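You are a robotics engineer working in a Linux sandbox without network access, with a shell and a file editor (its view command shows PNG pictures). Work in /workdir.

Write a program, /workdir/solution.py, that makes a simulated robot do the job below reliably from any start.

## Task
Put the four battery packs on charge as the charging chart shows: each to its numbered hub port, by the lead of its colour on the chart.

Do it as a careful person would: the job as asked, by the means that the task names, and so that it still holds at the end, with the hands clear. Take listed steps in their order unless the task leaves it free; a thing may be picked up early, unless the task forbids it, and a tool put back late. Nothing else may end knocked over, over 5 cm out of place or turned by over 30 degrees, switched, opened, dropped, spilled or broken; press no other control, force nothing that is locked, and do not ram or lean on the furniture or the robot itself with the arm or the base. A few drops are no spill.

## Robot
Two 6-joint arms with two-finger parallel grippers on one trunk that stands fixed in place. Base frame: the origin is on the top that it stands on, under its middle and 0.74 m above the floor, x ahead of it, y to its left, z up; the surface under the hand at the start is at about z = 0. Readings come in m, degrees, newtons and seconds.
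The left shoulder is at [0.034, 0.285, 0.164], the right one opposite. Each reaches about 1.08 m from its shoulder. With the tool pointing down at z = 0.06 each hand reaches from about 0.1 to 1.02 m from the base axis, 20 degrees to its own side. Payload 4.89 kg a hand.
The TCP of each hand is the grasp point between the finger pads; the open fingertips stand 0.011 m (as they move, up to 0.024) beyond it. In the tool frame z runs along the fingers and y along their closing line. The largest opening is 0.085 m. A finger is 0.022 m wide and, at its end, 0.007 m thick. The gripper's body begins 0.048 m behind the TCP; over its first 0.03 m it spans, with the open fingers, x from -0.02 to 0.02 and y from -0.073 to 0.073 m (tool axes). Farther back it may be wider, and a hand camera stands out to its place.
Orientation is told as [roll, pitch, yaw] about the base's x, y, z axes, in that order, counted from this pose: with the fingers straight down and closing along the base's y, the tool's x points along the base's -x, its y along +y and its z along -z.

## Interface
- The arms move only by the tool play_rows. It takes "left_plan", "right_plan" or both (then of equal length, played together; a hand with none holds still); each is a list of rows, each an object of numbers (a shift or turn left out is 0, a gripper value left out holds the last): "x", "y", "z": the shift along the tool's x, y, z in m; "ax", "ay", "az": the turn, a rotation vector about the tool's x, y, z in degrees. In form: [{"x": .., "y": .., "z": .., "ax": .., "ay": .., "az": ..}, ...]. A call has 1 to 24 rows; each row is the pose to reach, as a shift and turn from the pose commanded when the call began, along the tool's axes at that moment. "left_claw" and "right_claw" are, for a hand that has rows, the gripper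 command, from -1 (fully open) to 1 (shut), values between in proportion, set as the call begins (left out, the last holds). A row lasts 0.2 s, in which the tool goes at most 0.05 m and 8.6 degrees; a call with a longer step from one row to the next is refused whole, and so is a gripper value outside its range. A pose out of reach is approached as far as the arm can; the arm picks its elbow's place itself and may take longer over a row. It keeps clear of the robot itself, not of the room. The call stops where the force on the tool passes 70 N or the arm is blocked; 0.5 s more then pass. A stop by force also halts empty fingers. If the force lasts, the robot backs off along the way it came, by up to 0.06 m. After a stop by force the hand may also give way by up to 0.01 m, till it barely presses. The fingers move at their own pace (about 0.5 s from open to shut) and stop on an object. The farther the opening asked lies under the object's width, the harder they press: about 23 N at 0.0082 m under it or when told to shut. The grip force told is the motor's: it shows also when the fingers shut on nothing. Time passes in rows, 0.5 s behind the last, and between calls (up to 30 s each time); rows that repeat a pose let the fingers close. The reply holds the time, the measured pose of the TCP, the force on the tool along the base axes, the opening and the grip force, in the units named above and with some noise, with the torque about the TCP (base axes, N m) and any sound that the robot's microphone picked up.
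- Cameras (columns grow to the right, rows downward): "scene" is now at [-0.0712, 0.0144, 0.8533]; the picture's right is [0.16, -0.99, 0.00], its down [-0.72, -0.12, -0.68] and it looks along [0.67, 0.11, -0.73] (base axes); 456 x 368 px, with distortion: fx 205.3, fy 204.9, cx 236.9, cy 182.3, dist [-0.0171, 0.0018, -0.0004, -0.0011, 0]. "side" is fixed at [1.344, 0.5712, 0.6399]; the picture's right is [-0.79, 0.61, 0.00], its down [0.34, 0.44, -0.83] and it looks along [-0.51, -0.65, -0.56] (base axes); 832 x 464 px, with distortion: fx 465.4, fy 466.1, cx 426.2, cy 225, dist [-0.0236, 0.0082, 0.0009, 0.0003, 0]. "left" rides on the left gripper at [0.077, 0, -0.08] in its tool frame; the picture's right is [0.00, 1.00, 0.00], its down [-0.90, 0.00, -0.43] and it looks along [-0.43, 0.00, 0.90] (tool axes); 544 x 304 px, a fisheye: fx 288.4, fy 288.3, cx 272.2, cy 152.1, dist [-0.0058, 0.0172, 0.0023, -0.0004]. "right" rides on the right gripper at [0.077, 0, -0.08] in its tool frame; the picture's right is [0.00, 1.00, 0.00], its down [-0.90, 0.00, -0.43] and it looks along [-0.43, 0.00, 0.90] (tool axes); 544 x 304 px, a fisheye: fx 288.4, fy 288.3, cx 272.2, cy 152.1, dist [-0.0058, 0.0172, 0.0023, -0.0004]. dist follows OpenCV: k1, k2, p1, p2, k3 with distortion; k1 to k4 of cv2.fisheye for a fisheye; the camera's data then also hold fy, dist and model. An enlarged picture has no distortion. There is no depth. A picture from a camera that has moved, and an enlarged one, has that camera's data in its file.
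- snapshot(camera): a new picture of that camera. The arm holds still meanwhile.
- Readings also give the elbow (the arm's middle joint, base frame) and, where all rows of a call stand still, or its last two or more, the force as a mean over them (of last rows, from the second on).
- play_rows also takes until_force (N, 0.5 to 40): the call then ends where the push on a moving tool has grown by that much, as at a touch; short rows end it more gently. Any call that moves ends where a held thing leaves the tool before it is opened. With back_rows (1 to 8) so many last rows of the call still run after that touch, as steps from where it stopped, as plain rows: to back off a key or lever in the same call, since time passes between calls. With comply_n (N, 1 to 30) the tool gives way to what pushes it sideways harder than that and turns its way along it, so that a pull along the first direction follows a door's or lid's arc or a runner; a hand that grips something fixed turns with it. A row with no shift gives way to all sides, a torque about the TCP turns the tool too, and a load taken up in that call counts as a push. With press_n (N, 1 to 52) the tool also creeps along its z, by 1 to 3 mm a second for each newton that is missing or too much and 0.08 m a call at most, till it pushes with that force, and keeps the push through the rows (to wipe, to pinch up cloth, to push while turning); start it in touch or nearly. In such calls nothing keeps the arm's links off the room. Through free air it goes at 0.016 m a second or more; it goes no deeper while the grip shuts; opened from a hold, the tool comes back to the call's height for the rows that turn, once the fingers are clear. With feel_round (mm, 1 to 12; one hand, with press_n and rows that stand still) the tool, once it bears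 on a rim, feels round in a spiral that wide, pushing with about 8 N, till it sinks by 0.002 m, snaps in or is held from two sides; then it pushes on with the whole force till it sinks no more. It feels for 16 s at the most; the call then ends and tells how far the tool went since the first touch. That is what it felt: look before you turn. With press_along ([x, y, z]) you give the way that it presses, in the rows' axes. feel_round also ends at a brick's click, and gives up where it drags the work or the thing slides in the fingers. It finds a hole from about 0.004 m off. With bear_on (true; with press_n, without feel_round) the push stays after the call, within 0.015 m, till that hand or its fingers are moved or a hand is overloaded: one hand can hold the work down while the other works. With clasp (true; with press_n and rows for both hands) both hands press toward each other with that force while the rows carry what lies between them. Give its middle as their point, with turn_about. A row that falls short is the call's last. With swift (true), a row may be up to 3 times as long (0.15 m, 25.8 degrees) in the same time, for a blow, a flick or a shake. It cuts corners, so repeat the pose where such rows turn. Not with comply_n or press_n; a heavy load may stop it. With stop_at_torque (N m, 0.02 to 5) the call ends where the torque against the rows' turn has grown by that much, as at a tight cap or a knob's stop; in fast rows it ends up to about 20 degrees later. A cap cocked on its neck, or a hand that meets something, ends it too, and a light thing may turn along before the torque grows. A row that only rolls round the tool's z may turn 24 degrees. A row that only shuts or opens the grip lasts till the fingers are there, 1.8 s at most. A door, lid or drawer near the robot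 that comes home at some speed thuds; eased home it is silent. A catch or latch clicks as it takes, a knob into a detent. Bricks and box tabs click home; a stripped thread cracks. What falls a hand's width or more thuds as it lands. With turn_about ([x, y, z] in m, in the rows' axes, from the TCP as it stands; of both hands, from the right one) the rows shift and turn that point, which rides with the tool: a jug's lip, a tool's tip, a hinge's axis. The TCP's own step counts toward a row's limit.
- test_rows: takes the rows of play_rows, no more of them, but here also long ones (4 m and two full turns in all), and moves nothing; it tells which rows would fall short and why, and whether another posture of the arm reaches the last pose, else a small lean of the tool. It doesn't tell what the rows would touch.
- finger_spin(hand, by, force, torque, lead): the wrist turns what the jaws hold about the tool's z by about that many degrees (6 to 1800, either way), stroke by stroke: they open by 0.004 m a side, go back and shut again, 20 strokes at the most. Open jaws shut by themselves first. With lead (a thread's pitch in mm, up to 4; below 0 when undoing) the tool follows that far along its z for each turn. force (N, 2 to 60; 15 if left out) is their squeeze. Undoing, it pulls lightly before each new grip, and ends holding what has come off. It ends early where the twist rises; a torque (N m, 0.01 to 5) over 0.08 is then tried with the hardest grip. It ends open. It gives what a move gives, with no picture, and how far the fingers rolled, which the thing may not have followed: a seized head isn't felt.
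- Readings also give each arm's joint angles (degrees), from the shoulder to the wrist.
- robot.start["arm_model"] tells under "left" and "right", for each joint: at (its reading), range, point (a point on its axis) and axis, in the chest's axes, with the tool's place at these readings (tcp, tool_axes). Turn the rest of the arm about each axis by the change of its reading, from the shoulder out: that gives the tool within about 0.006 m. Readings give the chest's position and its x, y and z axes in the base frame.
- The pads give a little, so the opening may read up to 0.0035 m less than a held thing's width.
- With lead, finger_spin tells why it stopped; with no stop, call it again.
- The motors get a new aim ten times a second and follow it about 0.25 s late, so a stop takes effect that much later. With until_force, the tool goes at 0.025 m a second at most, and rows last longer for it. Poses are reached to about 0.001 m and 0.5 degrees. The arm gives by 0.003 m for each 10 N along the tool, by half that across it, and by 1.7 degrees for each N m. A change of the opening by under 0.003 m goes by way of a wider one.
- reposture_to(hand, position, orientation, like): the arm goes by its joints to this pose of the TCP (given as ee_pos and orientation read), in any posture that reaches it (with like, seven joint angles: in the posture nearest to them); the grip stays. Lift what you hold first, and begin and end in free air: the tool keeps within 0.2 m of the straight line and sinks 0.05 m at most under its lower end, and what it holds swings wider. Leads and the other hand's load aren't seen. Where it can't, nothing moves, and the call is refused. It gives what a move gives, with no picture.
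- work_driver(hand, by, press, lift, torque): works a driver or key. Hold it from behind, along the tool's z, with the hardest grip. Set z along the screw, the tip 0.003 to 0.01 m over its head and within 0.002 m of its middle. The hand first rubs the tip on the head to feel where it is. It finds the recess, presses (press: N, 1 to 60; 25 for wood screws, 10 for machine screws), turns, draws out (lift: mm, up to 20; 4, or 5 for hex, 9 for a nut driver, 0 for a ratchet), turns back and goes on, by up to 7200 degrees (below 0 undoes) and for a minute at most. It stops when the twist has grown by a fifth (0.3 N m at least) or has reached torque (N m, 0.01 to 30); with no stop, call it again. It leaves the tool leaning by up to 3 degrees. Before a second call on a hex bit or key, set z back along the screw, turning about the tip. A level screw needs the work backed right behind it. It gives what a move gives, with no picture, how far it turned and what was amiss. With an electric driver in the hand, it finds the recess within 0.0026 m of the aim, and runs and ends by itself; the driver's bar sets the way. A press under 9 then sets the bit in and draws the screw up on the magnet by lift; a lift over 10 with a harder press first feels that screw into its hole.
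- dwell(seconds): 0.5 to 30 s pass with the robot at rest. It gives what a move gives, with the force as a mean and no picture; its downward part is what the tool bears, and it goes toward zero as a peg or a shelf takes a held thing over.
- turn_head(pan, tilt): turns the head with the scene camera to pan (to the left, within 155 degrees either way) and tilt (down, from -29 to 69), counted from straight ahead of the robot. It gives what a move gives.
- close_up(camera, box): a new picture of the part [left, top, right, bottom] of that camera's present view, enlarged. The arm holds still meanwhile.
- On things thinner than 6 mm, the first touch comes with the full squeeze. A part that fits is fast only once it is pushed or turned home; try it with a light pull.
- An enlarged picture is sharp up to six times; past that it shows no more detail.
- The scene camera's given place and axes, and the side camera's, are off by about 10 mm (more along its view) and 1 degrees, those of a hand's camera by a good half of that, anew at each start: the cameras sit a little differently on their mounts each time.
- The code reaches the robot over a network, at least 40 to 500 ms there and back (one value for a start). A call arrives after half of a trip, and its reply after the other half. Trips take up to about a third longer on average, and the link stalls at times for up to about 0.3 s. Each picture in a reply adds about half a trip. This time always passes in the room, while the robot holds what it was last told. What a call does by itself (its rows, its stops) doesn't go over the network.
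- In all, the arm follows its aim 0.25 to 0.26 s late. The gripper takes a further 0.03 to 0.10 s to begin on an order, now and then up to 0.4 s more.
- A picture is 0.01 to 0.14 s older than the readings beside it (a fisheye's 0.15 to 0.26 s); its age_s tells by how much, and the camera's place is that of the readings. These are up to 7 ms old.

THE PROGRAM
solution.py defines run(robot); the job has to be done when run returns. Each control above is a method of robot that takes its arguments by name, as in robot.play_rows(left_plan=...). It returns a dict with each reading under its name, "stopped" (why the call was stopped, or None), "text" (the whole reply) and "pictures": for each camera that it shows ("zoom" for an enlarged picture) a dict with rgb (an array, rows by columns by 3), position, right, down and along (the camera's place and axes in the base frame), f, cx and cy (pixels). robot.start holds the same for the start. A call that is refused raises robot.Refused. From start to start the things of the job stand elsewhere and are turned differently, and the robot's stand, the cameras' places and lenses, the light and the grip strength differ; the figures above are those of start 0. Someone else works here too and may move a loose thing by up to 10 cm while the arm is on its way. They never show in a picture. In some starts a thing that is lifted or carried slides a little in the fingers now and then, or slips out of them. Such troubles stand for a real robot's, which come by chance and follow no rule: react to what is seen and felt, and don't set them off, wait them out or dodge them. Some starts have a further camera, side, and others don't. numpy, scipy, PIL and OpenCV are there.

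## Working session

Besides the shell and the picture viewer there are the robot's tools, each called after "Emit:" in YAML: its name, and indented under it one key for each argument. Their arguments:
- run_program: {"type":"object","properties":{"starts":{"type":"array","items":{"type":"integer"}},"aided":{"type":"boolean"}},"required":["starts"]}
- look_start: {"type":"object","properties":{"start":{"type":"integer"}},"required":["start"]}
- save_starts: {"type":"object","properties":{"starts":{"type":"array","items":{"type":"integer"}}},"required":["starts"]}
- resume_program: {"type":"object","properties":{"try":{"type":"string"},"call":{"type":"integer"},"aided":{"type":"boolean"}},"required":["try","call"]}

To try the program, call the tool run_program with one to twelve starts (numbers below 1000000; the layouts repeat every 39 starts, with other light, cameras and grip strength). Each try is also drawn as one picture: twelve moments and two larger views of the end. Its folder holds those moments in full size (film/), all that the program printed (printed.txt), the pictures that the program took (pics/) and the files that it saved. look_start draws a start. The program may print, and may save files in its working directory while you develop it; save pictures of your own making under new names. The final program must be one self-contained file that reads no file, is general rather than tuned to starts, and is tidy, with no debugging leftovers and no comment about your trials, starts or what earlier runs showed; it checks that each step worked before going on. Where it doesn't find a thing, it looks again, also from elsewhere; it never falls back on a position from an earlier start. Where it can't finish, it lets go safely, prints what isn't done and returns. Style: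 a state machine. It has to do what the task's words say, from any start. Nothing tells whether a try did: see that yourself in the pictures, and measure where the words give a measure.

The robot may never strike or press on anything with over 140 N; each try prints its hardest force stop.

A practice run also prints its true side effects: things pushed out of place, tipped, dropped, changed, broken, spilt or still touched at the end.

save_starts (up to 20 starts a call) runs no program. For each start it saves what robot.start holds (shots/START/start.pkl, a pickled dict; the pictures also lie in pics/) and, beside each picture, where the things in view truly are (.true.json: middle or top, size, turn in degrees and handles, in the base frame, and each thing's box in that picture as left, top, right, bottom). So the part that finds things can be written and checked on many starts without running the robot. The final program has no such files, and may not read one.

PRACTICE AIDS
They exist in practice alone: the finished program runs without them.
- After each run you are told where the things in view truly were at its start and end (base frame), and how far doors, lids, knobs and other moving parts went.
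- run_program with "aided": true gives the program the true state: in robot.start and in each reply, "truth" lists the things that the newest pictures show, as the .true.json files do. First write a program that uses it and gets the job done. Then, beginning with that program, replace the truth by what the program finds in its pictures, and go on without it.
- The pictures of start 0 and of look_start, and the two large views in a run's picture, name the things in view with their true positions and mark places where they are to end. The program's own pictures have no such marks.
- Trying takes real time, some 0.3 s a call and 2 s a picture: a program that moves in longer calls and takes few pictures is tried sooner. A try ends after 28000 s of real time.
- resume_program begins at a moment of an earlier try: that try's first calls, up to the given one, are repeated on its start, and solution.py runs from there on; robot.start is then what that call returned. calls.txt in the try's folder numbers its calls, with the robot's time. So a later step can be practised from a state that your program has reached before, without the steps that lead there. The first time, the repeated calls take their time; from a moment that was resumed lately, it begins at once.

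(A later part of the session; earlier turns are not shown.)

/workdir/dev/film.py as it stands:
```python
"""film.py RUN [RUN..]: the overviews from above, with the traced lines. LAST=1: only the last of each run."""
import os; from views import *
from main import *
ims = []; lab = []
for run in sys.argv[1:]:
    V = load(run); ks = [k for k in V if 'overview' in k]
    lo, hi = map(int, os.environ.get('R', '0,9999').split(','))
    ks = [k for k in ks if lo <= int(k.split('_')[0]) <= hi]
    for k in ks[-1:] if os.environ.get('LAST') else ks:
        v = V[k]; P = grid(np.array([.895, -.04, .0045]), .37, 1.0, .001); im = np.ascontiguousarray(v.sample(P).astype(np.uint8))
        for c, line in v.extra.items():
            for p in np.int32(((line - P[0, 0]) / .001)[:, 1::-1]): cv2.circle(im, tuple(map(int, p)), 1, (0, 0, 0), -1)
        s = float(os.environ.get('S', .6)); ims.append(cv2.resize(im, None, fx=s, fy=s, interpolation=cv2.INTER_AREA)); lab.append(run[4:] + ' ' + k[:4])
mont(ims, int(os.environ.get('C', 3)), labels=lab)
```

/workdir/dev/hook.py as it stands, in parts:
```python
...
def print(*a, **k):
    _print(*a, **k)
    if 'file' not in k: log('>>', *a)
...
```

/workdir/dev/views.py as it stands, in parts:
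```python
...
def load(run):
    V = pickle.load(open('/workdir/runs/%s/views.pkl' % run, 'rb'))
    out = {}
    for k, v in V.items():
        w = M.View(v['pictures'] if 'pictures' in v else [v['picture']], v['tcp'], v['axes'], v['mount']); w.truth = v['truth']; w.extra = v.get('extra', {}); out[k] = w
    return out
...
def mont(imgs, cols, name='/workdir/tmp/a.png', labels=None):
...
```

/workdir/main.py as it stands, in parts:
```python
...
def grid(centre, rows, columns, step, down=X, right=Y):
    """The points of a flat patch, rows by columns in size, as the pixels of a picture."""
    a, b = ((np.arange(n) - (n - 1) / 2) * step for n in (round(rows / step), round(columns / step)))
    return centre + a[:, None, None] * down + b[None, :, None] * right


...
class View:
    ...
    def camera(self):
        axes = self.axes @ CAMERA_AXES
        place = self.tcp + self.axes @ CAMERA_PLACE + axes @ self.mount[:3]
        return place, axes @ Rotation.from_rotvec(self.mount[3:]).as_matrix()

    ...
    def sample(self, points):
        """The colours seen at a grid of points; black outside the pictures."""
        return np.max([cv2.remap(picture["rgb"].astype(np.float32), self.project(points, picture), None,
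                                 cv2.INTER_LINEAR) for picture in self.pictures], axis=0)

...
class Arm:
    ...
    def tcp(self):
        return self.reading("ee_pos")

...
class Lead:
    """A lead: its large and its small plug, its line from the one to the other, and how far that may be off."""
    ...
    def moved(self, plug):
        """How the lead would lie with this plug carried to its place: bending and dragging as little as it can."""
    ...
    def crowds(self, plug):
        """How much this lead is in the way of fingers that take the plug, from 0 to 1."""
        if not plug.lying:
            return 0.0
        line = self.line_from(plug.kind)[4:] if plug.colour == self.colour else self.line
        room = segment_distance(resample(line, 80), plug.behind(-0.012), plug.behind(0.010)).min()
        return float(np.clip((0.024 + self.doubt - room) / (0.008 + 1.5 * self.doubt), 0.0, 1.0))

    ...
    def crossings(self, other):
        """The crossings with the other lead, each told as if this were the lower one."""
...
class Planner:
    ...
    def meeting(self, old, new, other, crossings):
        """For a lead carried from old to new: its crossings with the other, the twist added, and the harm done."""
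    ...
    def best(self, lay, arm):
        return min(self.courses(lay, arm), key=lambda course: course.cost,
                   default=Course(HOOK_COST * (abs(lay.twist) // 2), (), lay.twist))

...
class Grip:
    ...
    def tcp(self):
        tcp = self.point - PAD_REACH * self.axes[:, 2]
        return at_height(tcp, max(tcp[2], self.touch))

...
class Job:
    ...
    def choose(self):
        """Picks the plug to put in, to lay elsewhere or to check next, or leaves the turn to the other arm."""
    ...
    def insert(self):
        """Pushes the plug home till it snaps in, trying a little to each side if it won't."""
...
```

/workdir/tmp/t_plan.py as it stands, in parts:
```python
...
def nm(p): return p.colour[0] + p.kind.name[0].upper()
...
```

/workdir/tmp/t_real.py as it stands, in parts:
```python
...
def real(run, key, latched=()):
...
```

```bash
cd /workdir && for s in 1 2 7 13 28 33; do echo == $s; awk '/^\[.*inspect_socket/{f=1;next} /^\[/{f=0} f&&/socket/' runs/020_start$s/log.txt | sed 's/true \[/T[/; s/ z \[.*//' | awk '!seen[$2]++ || seen[$2]==3' ; done
```

```text
== 1
      socket gL dy 0.00 None T[ 0.7448 -0.104   0.028 ] yaw 0 tilt 90
>> inspect_socket: the large green plug is not in its socket
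      socket gL dy 0.00 None T[ 0.7448 -0.104   0.028 ] yaw 0 tilt 90
>> inspect_socket: the large green plug is not in its socket
      socket rL dy -0.00 [ 0.1 -0.1] yaw -0.1 m0.92 T[ 0.7448 -0.032   0.028 ] yaw 0 tilt 90
      socket yL dy 0.00 [1.1 0.2] yaw 0.3 m0.91 T[ 0.7448 -0.068   0.028 ] yaw 0 tilt 90
      socket rL dy 0.00 [0.1 0. ] yaw 0.2 m0.92 T[ 0.7448 -0.032   0.028 ] yaw 0 tilt 90
      socket yL dy -0.00 [1.2 0.2] yaw 0.3 m0.91 T[ 0.7448 -0.068   0.028 ] yaw 0 tilt 89
      socket yS dy -0.00 [-0.3  0.2] yaw -0.2 m0.92 T[0.7435 0.15   0.028 ] yaw 0 tilt 90
      socket bL dy -0.00 [-0.1  0.6] yaw 0.2 m0.92 T[0.7448 0.04   0.028 ] yaw 0 tilt 90
      socket bS dy 0.00 [-0.3  0.7] yaw 0.2 m0.93 T[0.7435 0.26   0.028 ] yaw 0 tilt 90
      socket gS dy -0.00 [-1.   0.6] yaw 0.6 m0.94 T[ 0.7435 -0.36    0.028 ] yaw 0 tilt 90
      socket rS dy 0.00 [-0.3  0.2] yaw -0.1 m0.93 T[ 0.7435 -0.25    0.028 ] yaw 0 tilt 90
== 2
      socket gL dy -0.00 [5.8 1. ] yaw -0.3 m0.80 T[ 0.7448 -0.104   0.028 ] yaw 0 tilt 89
      socket gL dy -0.00 [5.3 0.5] yaw -0.7 m0.79 T[ 0.7448 -0.104   0.028 ] yaw 0 tilt 89
      socket rL dy 0.00 [0.6 0.2] yaw 0.7 m0.92 T[ 0.7448 -0.032   0.028 ] yaw 0 tilt 91
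      socket yL dy -0.00 [-0.2  0.5] yaw 0.8 m0.89 T[ 0.7448 -0.068   0.028 ] yaw 0 tilt 90
      socket yS dy -0.00 [-0.3  0.6] yaw 0.6 m0.92 T[0.7435 0.15   0.028 ] yaw 0 tilt 90
      socket bL dy -0.00 [0.5 0.3] yaw 0.6 m0.94 T[0.7448 0.04   0.028 ] yaw 0 tilt 90
      socket bS dy -0.00 [-0.5  0.6] yaw -0.7 m0.92 T[0.7435 0.26   0.028 ] yaw -1 tilt 90
      socket gS dy 0.00 [-0.7  0.1] yaw 0.4 m0.94 T[ 0.7435 -0.36    0.028 ] yaw 0 tilt 90
      socket rS dy 0.00 [ 0.1 -0.4] yaw 0.4 m0.93 T[ 0.7435 -0.25    0.028 ] yaw 0 tilt 90
== 7
      socket gL dy 0.00 [ 7.5 -0.1] yaw 0.1 m0.73 T[ 0.7448 -0.104   0.028 ] yaw 0 tilt 90
      socket gL dy 0.00 [6.9 0.7] yaw -0.2 m0.74 T[ 0.7448 -0.104   0.028 ] yaw 0 tilt 89
      socket rL dy 0.00 [-0.3  0.4] yaw 0.3 m0.92 T[ 0.7448 -0.032   0.028 ] yaw 0 tilt 90
      socket yL dy -0.00 [1.  0.5] yaw 0.8 m0.91 T[ 0.7448 -0.068   0.028 ] yaw 0 tilt 90
      socket rL dy -0.00 [0.  0.6] yaw 0.6 m0.93 T[ 0.7448 -0.032   0.028 ] yaw 0 tilt 90
      socket yL dy 0.00 [1.1 0.7] yaw -0.1 m0.92 T[ 0.7448 -0.068   0.028 ] yaw 0 tilt 89
      socket yS dy 0.00 [-0.4  0.5] yaw -0.2 m0.92 T[0.7435 0.15   0.028 ] yaw 0 tilt 90
      socket bL dy -0.00 [-0.4  0.4] yaw -0.0 m0.93 T[0.7448 0.04   0.028 ] yaw 0 tilt 90
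      socket bS dy 0.00 [-0.7  0.4] yaw 0.3 m0.92 T[0.7435 0.26   0.028 ] yaw 0 tilt 90
      socket gS dy 0.00 [-0.7  0.3] yaw 0.5 m0.93 T[ 0.7435 -0.36    0.028 ] yaw 0 tilt 90
      socket rS dy 0.00 [-0.3 -0.2] yaw 0.5 m0.93 T[ 0.7435 -0.25    0.028 ] yaw 0 tilt 91
== 13
      socket gL dy 0.00 [0.1 0.4] yaw 0.0 m0.93 T[ 0.7448 -0.104   0.028 ] yaw 0 tilt 89
      socket gS dy 0.00 [-0.7 -0.3] yaw 0.7 m0.92 T[ 0.7435 -0.36    0.028 ] yaw 0 tilt 90
      socket rL dy -0.00 [ 0.8 -0.2] yaw -1.1 m0.92 T[ 0.7457 -0.033   0.029 ] yaw -1 tilt 88
      socket rS dy -0.00 [-0.4 -0.2] yaw 0.1 m0.93 T[ 0.7435 -0.25    0.028 ] yaw 0 tilt 91
      socket yL dy -0.00 [0.2 0.3] yaw 1.2 m0.92 T[ 0.7448 -0.068   0.028 ] yaw 0 tilt 89
      socket bL dy -0.00 [1.9 0.5] yaw 0.6 m0.89 T[0.7448 0.04   0.028 ] yaw 0 tilt 89
      socket gL dy -0.00 [0.  0.4] yaw 0.2 m0.92 T[ 0.7448 -0.104   0.028 ] yaw 0 tilt 89
      socket gS dy -0.00 [-0.7 -0.1] yaw 0.3 m0.94 T[ 0.7435 -0.36    0.028 ] yaw 0 tilt 90
      socket rL dy 0.00 [ 0.7 -0.3] yaw -0.8 m0.93 T[ 0.7457 -0.033   0.029 ] yaw -1 tilt 88
      socket rS dy -0.00 [-0.2 -0.2] yaw -0.1 m0.93 T[ 0.7435 -0.25    0.028 ] yaw 0 tilt 91
      socket yL dy 0.00 [0.3 0.1] yaw 1.2 m0.93 T[ 0.7448 -0.068   0.028 ] yaw 0 tilt 89
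      socket bL dy -0.00 [1.5 0. ] yaw -0.0 m0.89 T[0.7448 0.04   0.028 ] yaw 0 tilt 89
      socket yS dy 0.00 [0.  0.3] yaw 0.1 m0.93 T[0.7435 0.15   0.028 ] yaw 0 tilt 90
      socket bS dy -0.00 [-0.4  0.4] yaw 0.1 m0.91 T[0.7435 0.26   0.028 ] yaw 0 tilt 90
== 28
      socket rL dy 0.00 [1.7 0.1] yaw -0.7 m0.90 T[ 0.7448 -0.082   0.028 ] yaw 0 tilt 90
      socket rL dy 0.00 [2.4 0.6] yaw -0.0 m0.88 T[ 0.7448 -0.082   0.028 ] yaw 0 tilt 89
      socket yL dy -0.00 None T[ 0.7448 -0.118   0.028 ] yaw 0 tilt 90
>> inspect_socket: the large yellow plug is not in its socket
      socket yL dy -0.00 None T[ 0.7448 -0.118   0.028 ] yaw 0 tilt 90
>> inspect_socket: the large yellow plug is not in its socket
      socket yS dy -0.00 [-0.7  0.3] yaw 0.5 m0.92 T[0.7435 0.1    0.028 ] yaw 0 tilt 90
      socket bL dy -0.00 [-0.4  0.2] yaw 0.0 m0.92 T[ 0.7448 -0.01    0.028 ] yaw 0 tilt 90
      socket bS dy 0.00 [-0.8  0.3] yaw -0.1 m0.93 T[0.7435 0.21   0.028 ] yaw 0 tilt 90
      socket gL dy 0.00 [-0.2 -0.2] yaw 0.1 m0.93 T[ 0.7448 -0.154   0.028 ] yaw 0 tilt 90
      socket gS dy -0.00 [-0.9  0.3] yaw 0.2 m0.93 T[ 0.7435 -0.41    0.028 ] yaw 0 tilt 90
      socket rS dy 0.00 [-0.4 -0.1] yaw 0.3 m0.92 T[ 0.7435 -0.3     0.028 ] yaw 0 tilt 90
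== 33
      socket gL dy -0.00 [0.3 0.5] yaw 0.4 m0.92 T[ 0.7448 -0.104   0.028 ] yaw 0 tilt 90
      socket gS dy 0.00 [-0.4  0.4] yaw 0.3 m0.93 T[ 0.7435 -0.36    0.028 ] yaw 0 tilt 90
      socket rL dy 0.00 [ 0.  -0.3] yaw -0.0 m0.94 T[ 0.7448 -0.032   0.029 ] yaw 0 tilt 88
      socket rS dy -0.00 [ 0.  -0.1] yaw -0.2 m0.92 T[ 0.7435 -0.25    0.028 ] yaw 0 tilt 89
      socket yL dy 0.00 [0.3 0.5] yaw 0.2 m0.92 T[ 0.7448 -0.068   0.028 ] yaw 0 tilt 90
      socket bL dy 0.00 [1.4 0.4] yaw -0.5 m0.92 T[0.7448 0.04   0.028 ] yaw 0 tilt 90
      socket gL dy 0.00 [0.5 0.5] yaw 0.1 m0.93 T[ 0.7448 -0.104   0.028 ] yaw 0 tilt 90
      socket gS dy 0.00 [-0.3  0.1] yaw 0.4 m0.93 T[ 0.7435 -0.36    0.028 ] yaw 0 tilt 90
      socket rL dy 0.00 [0.1 0. ] yaw -0.1 m0.94 T[ 0.7448 -0.032   0.028 ] yaw 0 tilt 89
      socket rS dy -0.00 [-0.2  0.4] yaw -0.4 m0.92 T[ 0.7435 -0.25    0.028 ] yaw 0 tilt 89
      socket yL dy 0.00 [0.1 0.2] yaw 0.1 m0.93 T[ 0.7448 -0.068   0.028 ] yaw 0 tilt 90
      socket bL dy 0.00 [1.3 0.1] yaw 0.1 m0.91 T[0.7448 0.04   0.028 ] yaw 0 tilt 90
      socket yS dy 0.00 [-0.2  0.2] yaw -0.1 m0.92 T[0.7435 0.15   0.028 ] yaw 0 tilt 90
      socket bS dy -0.00 [-0.2 -0.2] yaw -1.0 m0.92 T[0.7435 0.26   0.028 ] yaw -1 tilt 91
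```

```bash
cd /workdir && export OMP_NUM_THREADS=1 OPENBLAS_NUM_THREADS=1; python - <<'EOF'
import sys; sys.path.insert(0,'dev')
from views import *
from main import *
ims=[];lab=[]
for run in ('020_start1','020_start2','020_start13'):
    V=load(run); ks=[k for k in V if 'inspect_socket' in k]
    seen=set()
    for k in ks:
        v=V[k]; key=tuple(np.round(v.tcp,2))
        if key in seen: continue
        seen.add(key)
        if len(seen)>6: break
        c=v.camera()[0]
        ims.append(v.sample(grid(np.array([.755, v.tcp[1], .0325]), .07, .07, .00025))); lab.append(run[9:]+' '+k[:3]+' cam %.3f %.3f'%(c[0],c[2]))
mont(ims,6,labels=lab)
EOF
```

```text
(no output)
```

View /workdir/tmp/a.png

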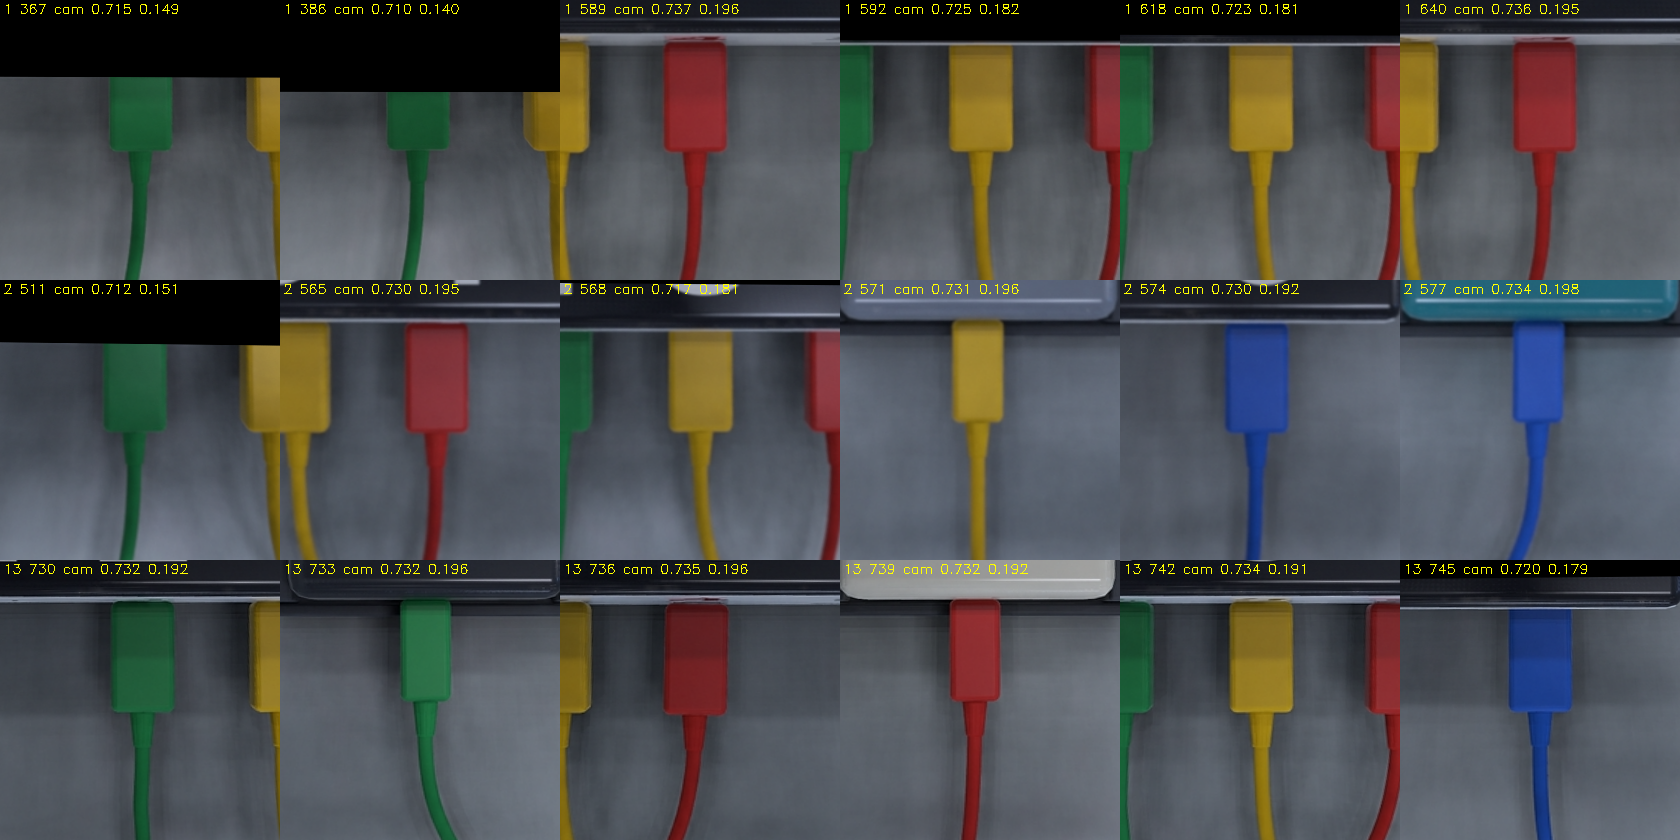

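```bash
cd /workdir && export OMP_NUM_THREADS=1 OPENBLAS_NUM_THREADS=1; cat > dev/seated.py <<'EOF'
"""seated.py RUN..: how each seated plug's true pose changes from view to view"""
from views import *
for run in sys.argv[1:]:
    V = load(run); last = {}; print('==', run)
    for k, v in V.items():
        for n, t in v.truth.items():
            if n.endswith('plug') and t['centre'][2] > .02 and t['centre'][0] < .76:
                now = (round(t['centre'][0], 3), round(t['centre'][1], 3), round(t['centre'][2], 3), round(t['yaw'] - 90), round(t['tilt']))
                odd = abs(now[3]) > 1 or abs(now[4] - 90) > 1 or now[0] != .744
                if (odd or last.get(n, (0,))[0]) and last.get(n) != (odd, now): print('  ', k, n, now)
                last[n] = odd, now
EOF
python dev/seated.py 019_start3 019_start33 019_start28 020_start13 020_start30 020_start33 020_start28 020_start3 020_start5 | cut -c1-110
```

```text
== 019_start3
   231_overview small green plug (0.745, -0.358, 0.027, 5, 93)
   231_overview small red plug (0.745, -0.25, 0.028, 0, 90)
   283_overview small red plug (0.745, -0.25, 0.028, 0, 91)
== 019_start33
   330_overview large yellow plug (0.744, -0.068, 0.029, 0, 88)
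   356_overview large yellow plug (0.744, -0.068, 0.028, 0, 89)
   430_overview small red plug (0.744, -0.25, 0.027, 1, 93)
   453_overview small red plug (0.744, -0.249, 0.028, 2, 91)
   501_overview large green plug (0.744, -0.104, 0.027, 0, 92)
   528_overview large green plug (0.746, -0.103, 0.026, 2, 95)
   555_overview large green plug (0.746, -0.104, 0.027, 1, 94)
   555_overview small red plug (0.744, -0.25, 0.028, 0, 90)
   580_overview large green plug (0.746, -0.106, 0.028, -5, 91)
   604_overview large green plug (0.746, -0.105, 0.027, -4, 92)
   655_overview large green plug (0.746, -0.105, 0.027, -3, 92)
== 019_start28
   426_overview small red plug (0.746, -0.3, 0.026, 1, 96)
   451_overview small red plug (0.746, -0.3, 0.026, 2, 95)
== 020_start13
   544_overview large green plug (0.744, -0.104, 0.029, 0, 88)
   580_overview large red plug (0.745, -0.033, 0.029, -3, 87)
   658_overview large red plug (0.745, -0.032, 0.029, -1, 88)
   727_overview large green plug (0.744, -0.104, 0.028, 0, 89)
   727_overview large red plug (0.745, -0.033, 0.029, -1, 88)
== 020_start30
   302_overview small green plug (0.744, -0.361, 0.027, 0, 92)
   461_overview small yellow plug (0.744, 0.15, 0.029, 0, 88)
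   645_overview small yellow plug (0.744, 0.15, 0.028, 0, 89)
== 020_start33
   237_overview small blue plug (0.744, 0.26, 0.027, 0, 93)
   267_overview small blue plug (0.744, 0.26, 0.027, 0, 92)
   497_overview small blue plug (0.744, 0.26, 0.028, 0, 92)
   532_overview small blue plug (0.744, 0.26, 0.028, -1, 90)
   604_overview large red plug (0.744, -0.032, 0.029, 0, 88)
   679_overview large red plug (0.744, -0.032, 0.028, 0, 89)
== 020_start28
== 020_start3
   241_overview small red plug (0.744, -0.25, 0.029, 0, 86)
   271_overview small red plug (0.744, -0.25, 0.029, 1, 87)
   325_overview small red plug (0.744, -0.25, 0.029, 1, 88)
   547_overview small red plug (0.744, -0.25, 0.028, 1, 89)
== 020_start5
```

```bash
cd /workdir && export OMP_NUM_THREADS=1 OPENBLAS_NUM_THREADS=1; cat > tmp/prof.py <<'EOF'
import sys, resource, cProfile, pstats; sys.path.insert(0,'/workdir/tmp')
from t_real import *
rss = lambda: resource.getrusage(resource.RUSAGE_SELF).ru_maxrss // 1024
print('imports', rss())
run = sys.argv[1]; V = load(run); key = [k for k in V if 'overview' in k][0]; del V
j, v = real(run, key); print('traced', rss())
t = time.time()
if len(sys.argv) > 2: cProfile.run('j.choose()', 'tmp/p.out'); pstats.Stats('tmp/p.out').sort_stats('cumtime').print_stats(22)
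else: j.choose()
print('chosen', rss(), time.time() - t, nm(j.plug), j.goal.middle, j.planner.best.cache_info(), j.planner.meeting.cache_info(), Lead.moved.cache_info(), Lead.crossings.cache_info(), Lead.crowds.cache_info())
EOF
python tmp/prof.py 019_start14; python tmp/prof.py 019_start14 p | cut -c1-150 | tail -30
```

```text
imports 91
traced 535
chosen 591 38.14398169517517 gS [ 0.81  -0.08   0.004] CacheInfo(hits=634011, misses=530251, maxsize=None, currsize=530251) CacheInfo(hits=3246919, misses=9587, maxsize=None, currsize=9587) CacheInfo(hits=1085134, misses=368, maxsize=None, currsize=368) CacheInfo(hits=1104289, misses=9980, maxsize=None, currsize=9980) CacheInfo(hits=4355078, misses=6552, maxsize=None, currsize=6552)

   Ordered by: cumulative time
   List reduced from 301 to 22 due to restriction <22>

   ncalls  tottime  percall  cumtime  percall filename:lineno(function)
        1    0.000    0.000   91.302   91.302 {built-in method builtins.exec}
        1    0.000    0.000   91.302   91.302 <string>:1(<module>)
        1    0.000    0.000   91.302   91.302 /workdir/main.py:1409(choose)
556979/911    2.061    0.000   88.495    0.097 {built-in method builtins.min}
        1    0.000    0.000   87.576   87.576 /workdir/main.py:1397(weigh_shifts)
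        4    0.004    0.001   86.959   21.740 /workdir/main.py:1386(best_shift)
1694450/558   14.689    0.000   85.525    0.153 /workdir/main.py:978(courses)
530251/68    1.591    0.000   85.246    1.254 /workdir/main.py:988(best)
        4    0.004    0.001   84.381   21.095 /workdir/main.py:992(best_shift)
  1085502   18.002    0.000   41.513    0.000 /workdir/main.py:967(outcome)
     1224    0.035    0.000   16.719    0.014 /workdir/main.py:1133(room)
     1839    0.024    0.000   16.044    0.009 /workdir/main.py:1138(<genexpr>)
     1226    3.099    0.003   15.661    0.013 /workdir/main.py:203(clearance)
      113    0.004    0.000   13.601    0.120 /workdir/main.py:1163(effort)
  1085571    3.262    0.000    9.713    0.000 {built-in method builtins.next}
      226    0.010    0.000    9.437    0.042 /workdir/main.py:1141(direct_grip)
      368    0.034    0.000    9.330    0.025 /workdir/main.py:785(moved)
  1114375    2.375    0.000    8.121    0.000 {built-in method builtins.sum}
  1085614    1.283    0.000    7.569    0.000 /workdir/main.py:937(crowding)


chosen 592 91.31849431991577 gS [ 0.81  -0.08   0.004] CacheInfo(hits=634011, misses=530251, maxsize=None, currsize=530251) CacheInfo(hits=3246919, mi
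```

```bash
cd /workdir && grep -n -B12 -A12 'do not hold' runs/020_start30/log.txt | cut -c1-220 | grep -v socket; echo ======; grep -n -B8 -A6 'do not hold' runs/020_start2/log.txt | cut -c1-220| grep -v socket; echo =====; grep -n -B8 -A6 'fell short' runs/020_start5/log.txt | cut -c1-220 | grep -v socket
```

```text
15-[92 t=162] check_crossings right
16-      uppermost 95 [0.949  0.2212 0.0045] ('yellow', 'blue') 1
17-      uppermost 98 [0.9086 0.219  0.0045] ('yellow', 'blue') -1
18-[98 t=175] choose right
19-      X ['b/y-1@0.36,0.14', 'y/b-1@0.18,0.32']
20-      W 0 course 7.5 gLr rLr rSr gSr(2.3) bLr(5.3) yLl ySl bSl W 0 -> inspect gL False cpu 19.9
21-[98 t=175] inspect right
22-      gL [ 0.8025 -0.0582  0.0045] yaw 31.1 m0.90 true [ 0.8026 -0.0586  0.005 ] yaw 31 tilt 90 z [0.0, 0.009] | grip back 0.006 yaw 31 tilt 10 w 0.016 raised 0.001 draw 0.000 direct
23-[101 t=198] grasp right
24-      push 105 [ -0.  -0. -20.] 3 from [ 0.8043 -0.0566  0.0414] went [  0.1   0.3 -15.9] F [-0.7  0.2  0.9] True gap 0.0261
25-      gap 0.0159 26.6 offset [-0.0025  0.     -0.022 ]
26-[107 t=207] lift right
27:>> lift: the fingers do not hold the large green plug (gap 15.9 mm)
28-[109 t=209] recover right
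29-      push 110 [14.9  0.   0. ] 20 from [ 0.775  -0.057   0.0702] went [15.1  0.1  1.8] F [ 0.3 -0.4 -0.4] False gap 0.0159
30-[110 t=212] lay_down right
31-      push 111 [ -0.   -0.  -50.7] 3 from [ 0.7901 -0.0569  0.072 ] went [  0.9   1.3 -45.3] F [-0.1 -1.   0.3] True gap 0.0159
32-      push 113 [ 0.  0. 16.] 6 from [ 0.7903 -0.0554  0.0264] went [ 0.3 -1.2 16.3] F [ 0.5  0.3 -0.7] False gap 0.0241
33-[116 t=222] overview right
34-      loose ['bL 0.798 0.074 7 m0.88', 'bS 0.801 0.194 11 m0.84', 'gL 0.789 -0.057 31 m0.92', 'gS 0.866 -0.165 31 m0.85', 'rL 0.912 -0.258 22 m0.88', 'rS 0.958 -0.373 24 m0.85', 'yL 0.775 0.264 -15 m0.83', 'yS 0.811 0
35-[121 t=226] check_crossings right
36-      uppermost 124 [0.9483 0.2206 0.0045] ('yellow', 'blue') 1
37-      uppermost 127 [0.9072 0.2183 0.0045] ('yellow', 'blue') -1
38-[127 t=238] choose right
39-      X ['y/b-1@0.18,0.32', 'b/y-1@0.37,0.14']
======
264-      X ['y/b+1@0.24,0.17', 'b/y+1@0.35,0.39', 'y/r+1@0.09,0.09']
265-      W 0 course 1.2 ySl(1.2) W 0 -> inspect yS False cpu 0.0
266-[449 t=722] inspect left
267-      yS [0.8346 0.3035 0.0045] yaw -75.4 m0.88 true [0.8349 0.3025 0.004 ] yaw -75 tilt 90 z [0.0, 0.009] | grip back 0.004 yaw -75 tilt 10 w 0.013 raised 0.001 draw 0.000 direct
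268-[452 t=727] grasp left
269-      push 457 [ -0.  -0. -20.] 3 from [0.8342 0.3034 0.0411] went [ -0.1   1.8 -15.5] F [-0.4 -0.5  0.1] True gap 0.0224
270-      gap 0.0127 22.8 offset [ 0.0007  0.     -0.0221]
271-[459 t=738] lift left
272:>> lift: the fingers do not hold the small yellow plug (gap 0.1 mm)
273-[461 t=741] recover left
274-      push 463 [ 0.  0. 16.] 6 from [0.7946 0.3052 0.0733] went [ 0.   0.  14.2] F [0.9 0.5 0.8] False gap 0.0082
275-[466 t=747] overview left
=====
139-      push 271 [ 0.  0. 16.] 6 from [ 0.7428 -0.2499  0.0503] went [-0.2  1.  15.5] F [ 0.1  0.8 -0.5] False gap 0.0203
140-[274 t=469] overview right
145-      loose ['bS 0.793 0.175 -9 m0.84', 'gS 0.812 -0.170 -11 m0.90', 'yL 0.826 0.253 21 m0.82', 'yS 0.780 0.368 18 m0.80'] latched ['bL', 'gL', 'rL', 'rS'] cpu 4.9
146-[279 t=473] check_crossings right
147:>> check_crossings: the right hand fell short of its aim
148-[280 t=480] recover right
149-[280 t=480] overview right
```

```bash
cd /workdir && export OMP_NUM_THREADS=1 OPENBLAS_NUM_THREADS=1; S=.45 C=4 R=0,740 python dev/film.py 020_start13; grep -E 'course|^      X' runs/020_start13/log.txt | cut -c1-200 | head -36
```

```text
      X ['g/b+1@0.07,0.11', 'b/g+1@0.24,0.20', 'y/b-1@0.06,0.37']
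      W 2 course 25.4 gLr(2.0) gSr(6.2) bLr rLr(0.9) rSr(2.8) yLl(3.0) ySl(0.3) bSl(3.4) W 2 -> inspect gL [0.78   0.04   0.0045] cpu 48.5
      X ['b/g+1@0.22,0.26', 'y/b-1@0.07,0.37']
      W 1 course 23.3 yLl(3.0) ySl(0.3) bSl(2.9) bLl(0.7) gSr(2.6) gLr(3.2) rLr(0.4) rSr(2.8) W 2 -> inspect bL [0.78   0.1    0.0045] cpu 37.3
      X ['b/g+1@0.25,0.23', 'b/g-1@0.09,0.08', 'y/b-1@0.06,0.37']
      W 0 course 15.5 yLl(3.0) ySl(0.3) bSl(3.7) gLl(3.4) bLl gSr(1.4) rLr(0.9) rSr(3.0) W 0 -> inspect gS [ 0.87   -0.16    0.0045] cpu 46.6
      X ['b/g+1@0.24,0.23', 'b/g-1@0.08,0.07', 'y/b-1@0.06,0.37']
      W 0 course 12.6 rLr rSr yLl(3.0) ySl(0.3) bSl(3.7) gLl(3.4) bLl gSr(2.4) W 0 -> inspect rL False cpu 19.0
      X ['b/g-1@0.08,0.07', 'b/g+1@0.24,0.23', 'y/b-1@0.06,0.37', 'r/g+1@0.21,0.43']
      W 0 course 12.7 rSr yLl(3.0) ySl(0.3) bSl(3.7) gLl(3.4) bLl gSr(2.4) W 0 -> inspect rS False cpu 9.6
      X ['b/g+1@0.24,0.23', 'b/g-1@0.08,0.07', 'y/b-1@0.06,0.37', 'r/g+1@0.23,0.41']
      W 0 course 12.1 yLl(3.0) ySl(0.3) bSl(3.6) gSr(2.5) gLl(2.1) bLl W 0 -> make_room None False cpu 8.0
      X ['b/g-1@0.07,0.03', 'b/g+1@0.24,0.21', 'y/b-1@0.07,0.37', 'r/g+1@0.23,0.40']
      W 0 course 12.3 yLl(3.0) ySl(0.3) bSl(3.7) gLl(3.2) bLl gSr(2.4) W 0 -> inspect yL [0.81   0.11   0.0045] cpu 19.1
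      X ['b/g+1@0.24,0.21', 'b/g-1@0.07,0.03', 'y/b-1@0.15,0.38', 'r/g+1@0.23,0.40']
      W 0 course 8.8 ySl bSl(2.9) gLl(2.6) bLl(0.5) gSr(1.2) yLl(0.9) W 0 -> inspect yS [0.87   0.2    0.0045] cpu 14.8
      X ['b/g+1@0.24,0.21', 'b/g-1@0.06,0.03', 'y/b-1@0.16,0.37', 'r/g+1@0.23,0.40']
      W 0 course 9.1 bSl(1.8) gLl(2.8) bLl(0.7) yLl ySl(2.5) gSr(1.2) W 0 -> inspect bS False cpu 12.0
      X ['y/b-1@0.13,0.16', 'b/y-1@0.28,0.43', 'r/g+1@0.23,0.41']
      W 0 course 7.5 ySl(1.3) gLl(3.0) bLl(0.5) gSr(1.2) yLl(0.7) W 0 -> inspect yS False cpu 7.8
      X ['b/y-1@0.25,0.27', 'y/b-1@0.12,0.15', 'r/g+1@0.23,0.41']
      W 0 course 6.5 gLl(3.0) bLl(0.5) gSr(1.2) yLl(0.8) W 0 -> inspect gL False cpu 3.9
      X ['y/b-1@0.11,0.15', 'b/y-1@0.26,0.27', 'r/g+1@0.23,0.41']
      W 0 course 4.6 gLl(1.5) bLl gSr(1.2) yLl(0.8) W 0 -> inspect gL False cpu 3.3
      X ['b/y-1@0.26,0.27', 'y/b-1@0.11,0.15', 'r/g+1@0.23,0.41', 'g/r+1@0.13,0.12']
      W 0 course 2.6 bLl yLl(0.8) gSr(1.2) W 0 -> inspect bL False cpu 0.1
      X ['y/b-1@0.14,0.16', 'b/y-1@0.27,0.28', 'g/r+1@0.13,0.12', 'r/g+1@0.22,0.41']
      W 0 course 2.7 bLl(0.3) yLl(0.7) gSr(1.2) W 0 -> inspect bL False cpu 0.2
      X ['y/b-1@0.12,0.17', 'b/y-1@0.27,0.29', 'r/g+1@0.22,0.41', 'g/r+1@0.13,0.12']
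      W 0 course 2.4 yLl(0.7) gSr(1.2) W 0 -> inspect yL False cpu 0.1
      X ['r/g+1@0.22,0.41', 'g/r+1@0.13,0.12', 'y/g-1@0.15,0.17', 'y/g+1@0.16,0.18']
      W 0 course 3.6 gSr(3.6) W 0 -> make_room None False cpu 0.1
      X ['g/r+1@0.13,0.11', 'r/g+1@0.22,0.41']
      W 0 course 1.2 gSr(1.2) W 0 -> inspect gS False cpu 0.0
      X []
      W 0 course 0.0  W 0 -> inspect_socket gL False cpu 0.0
```

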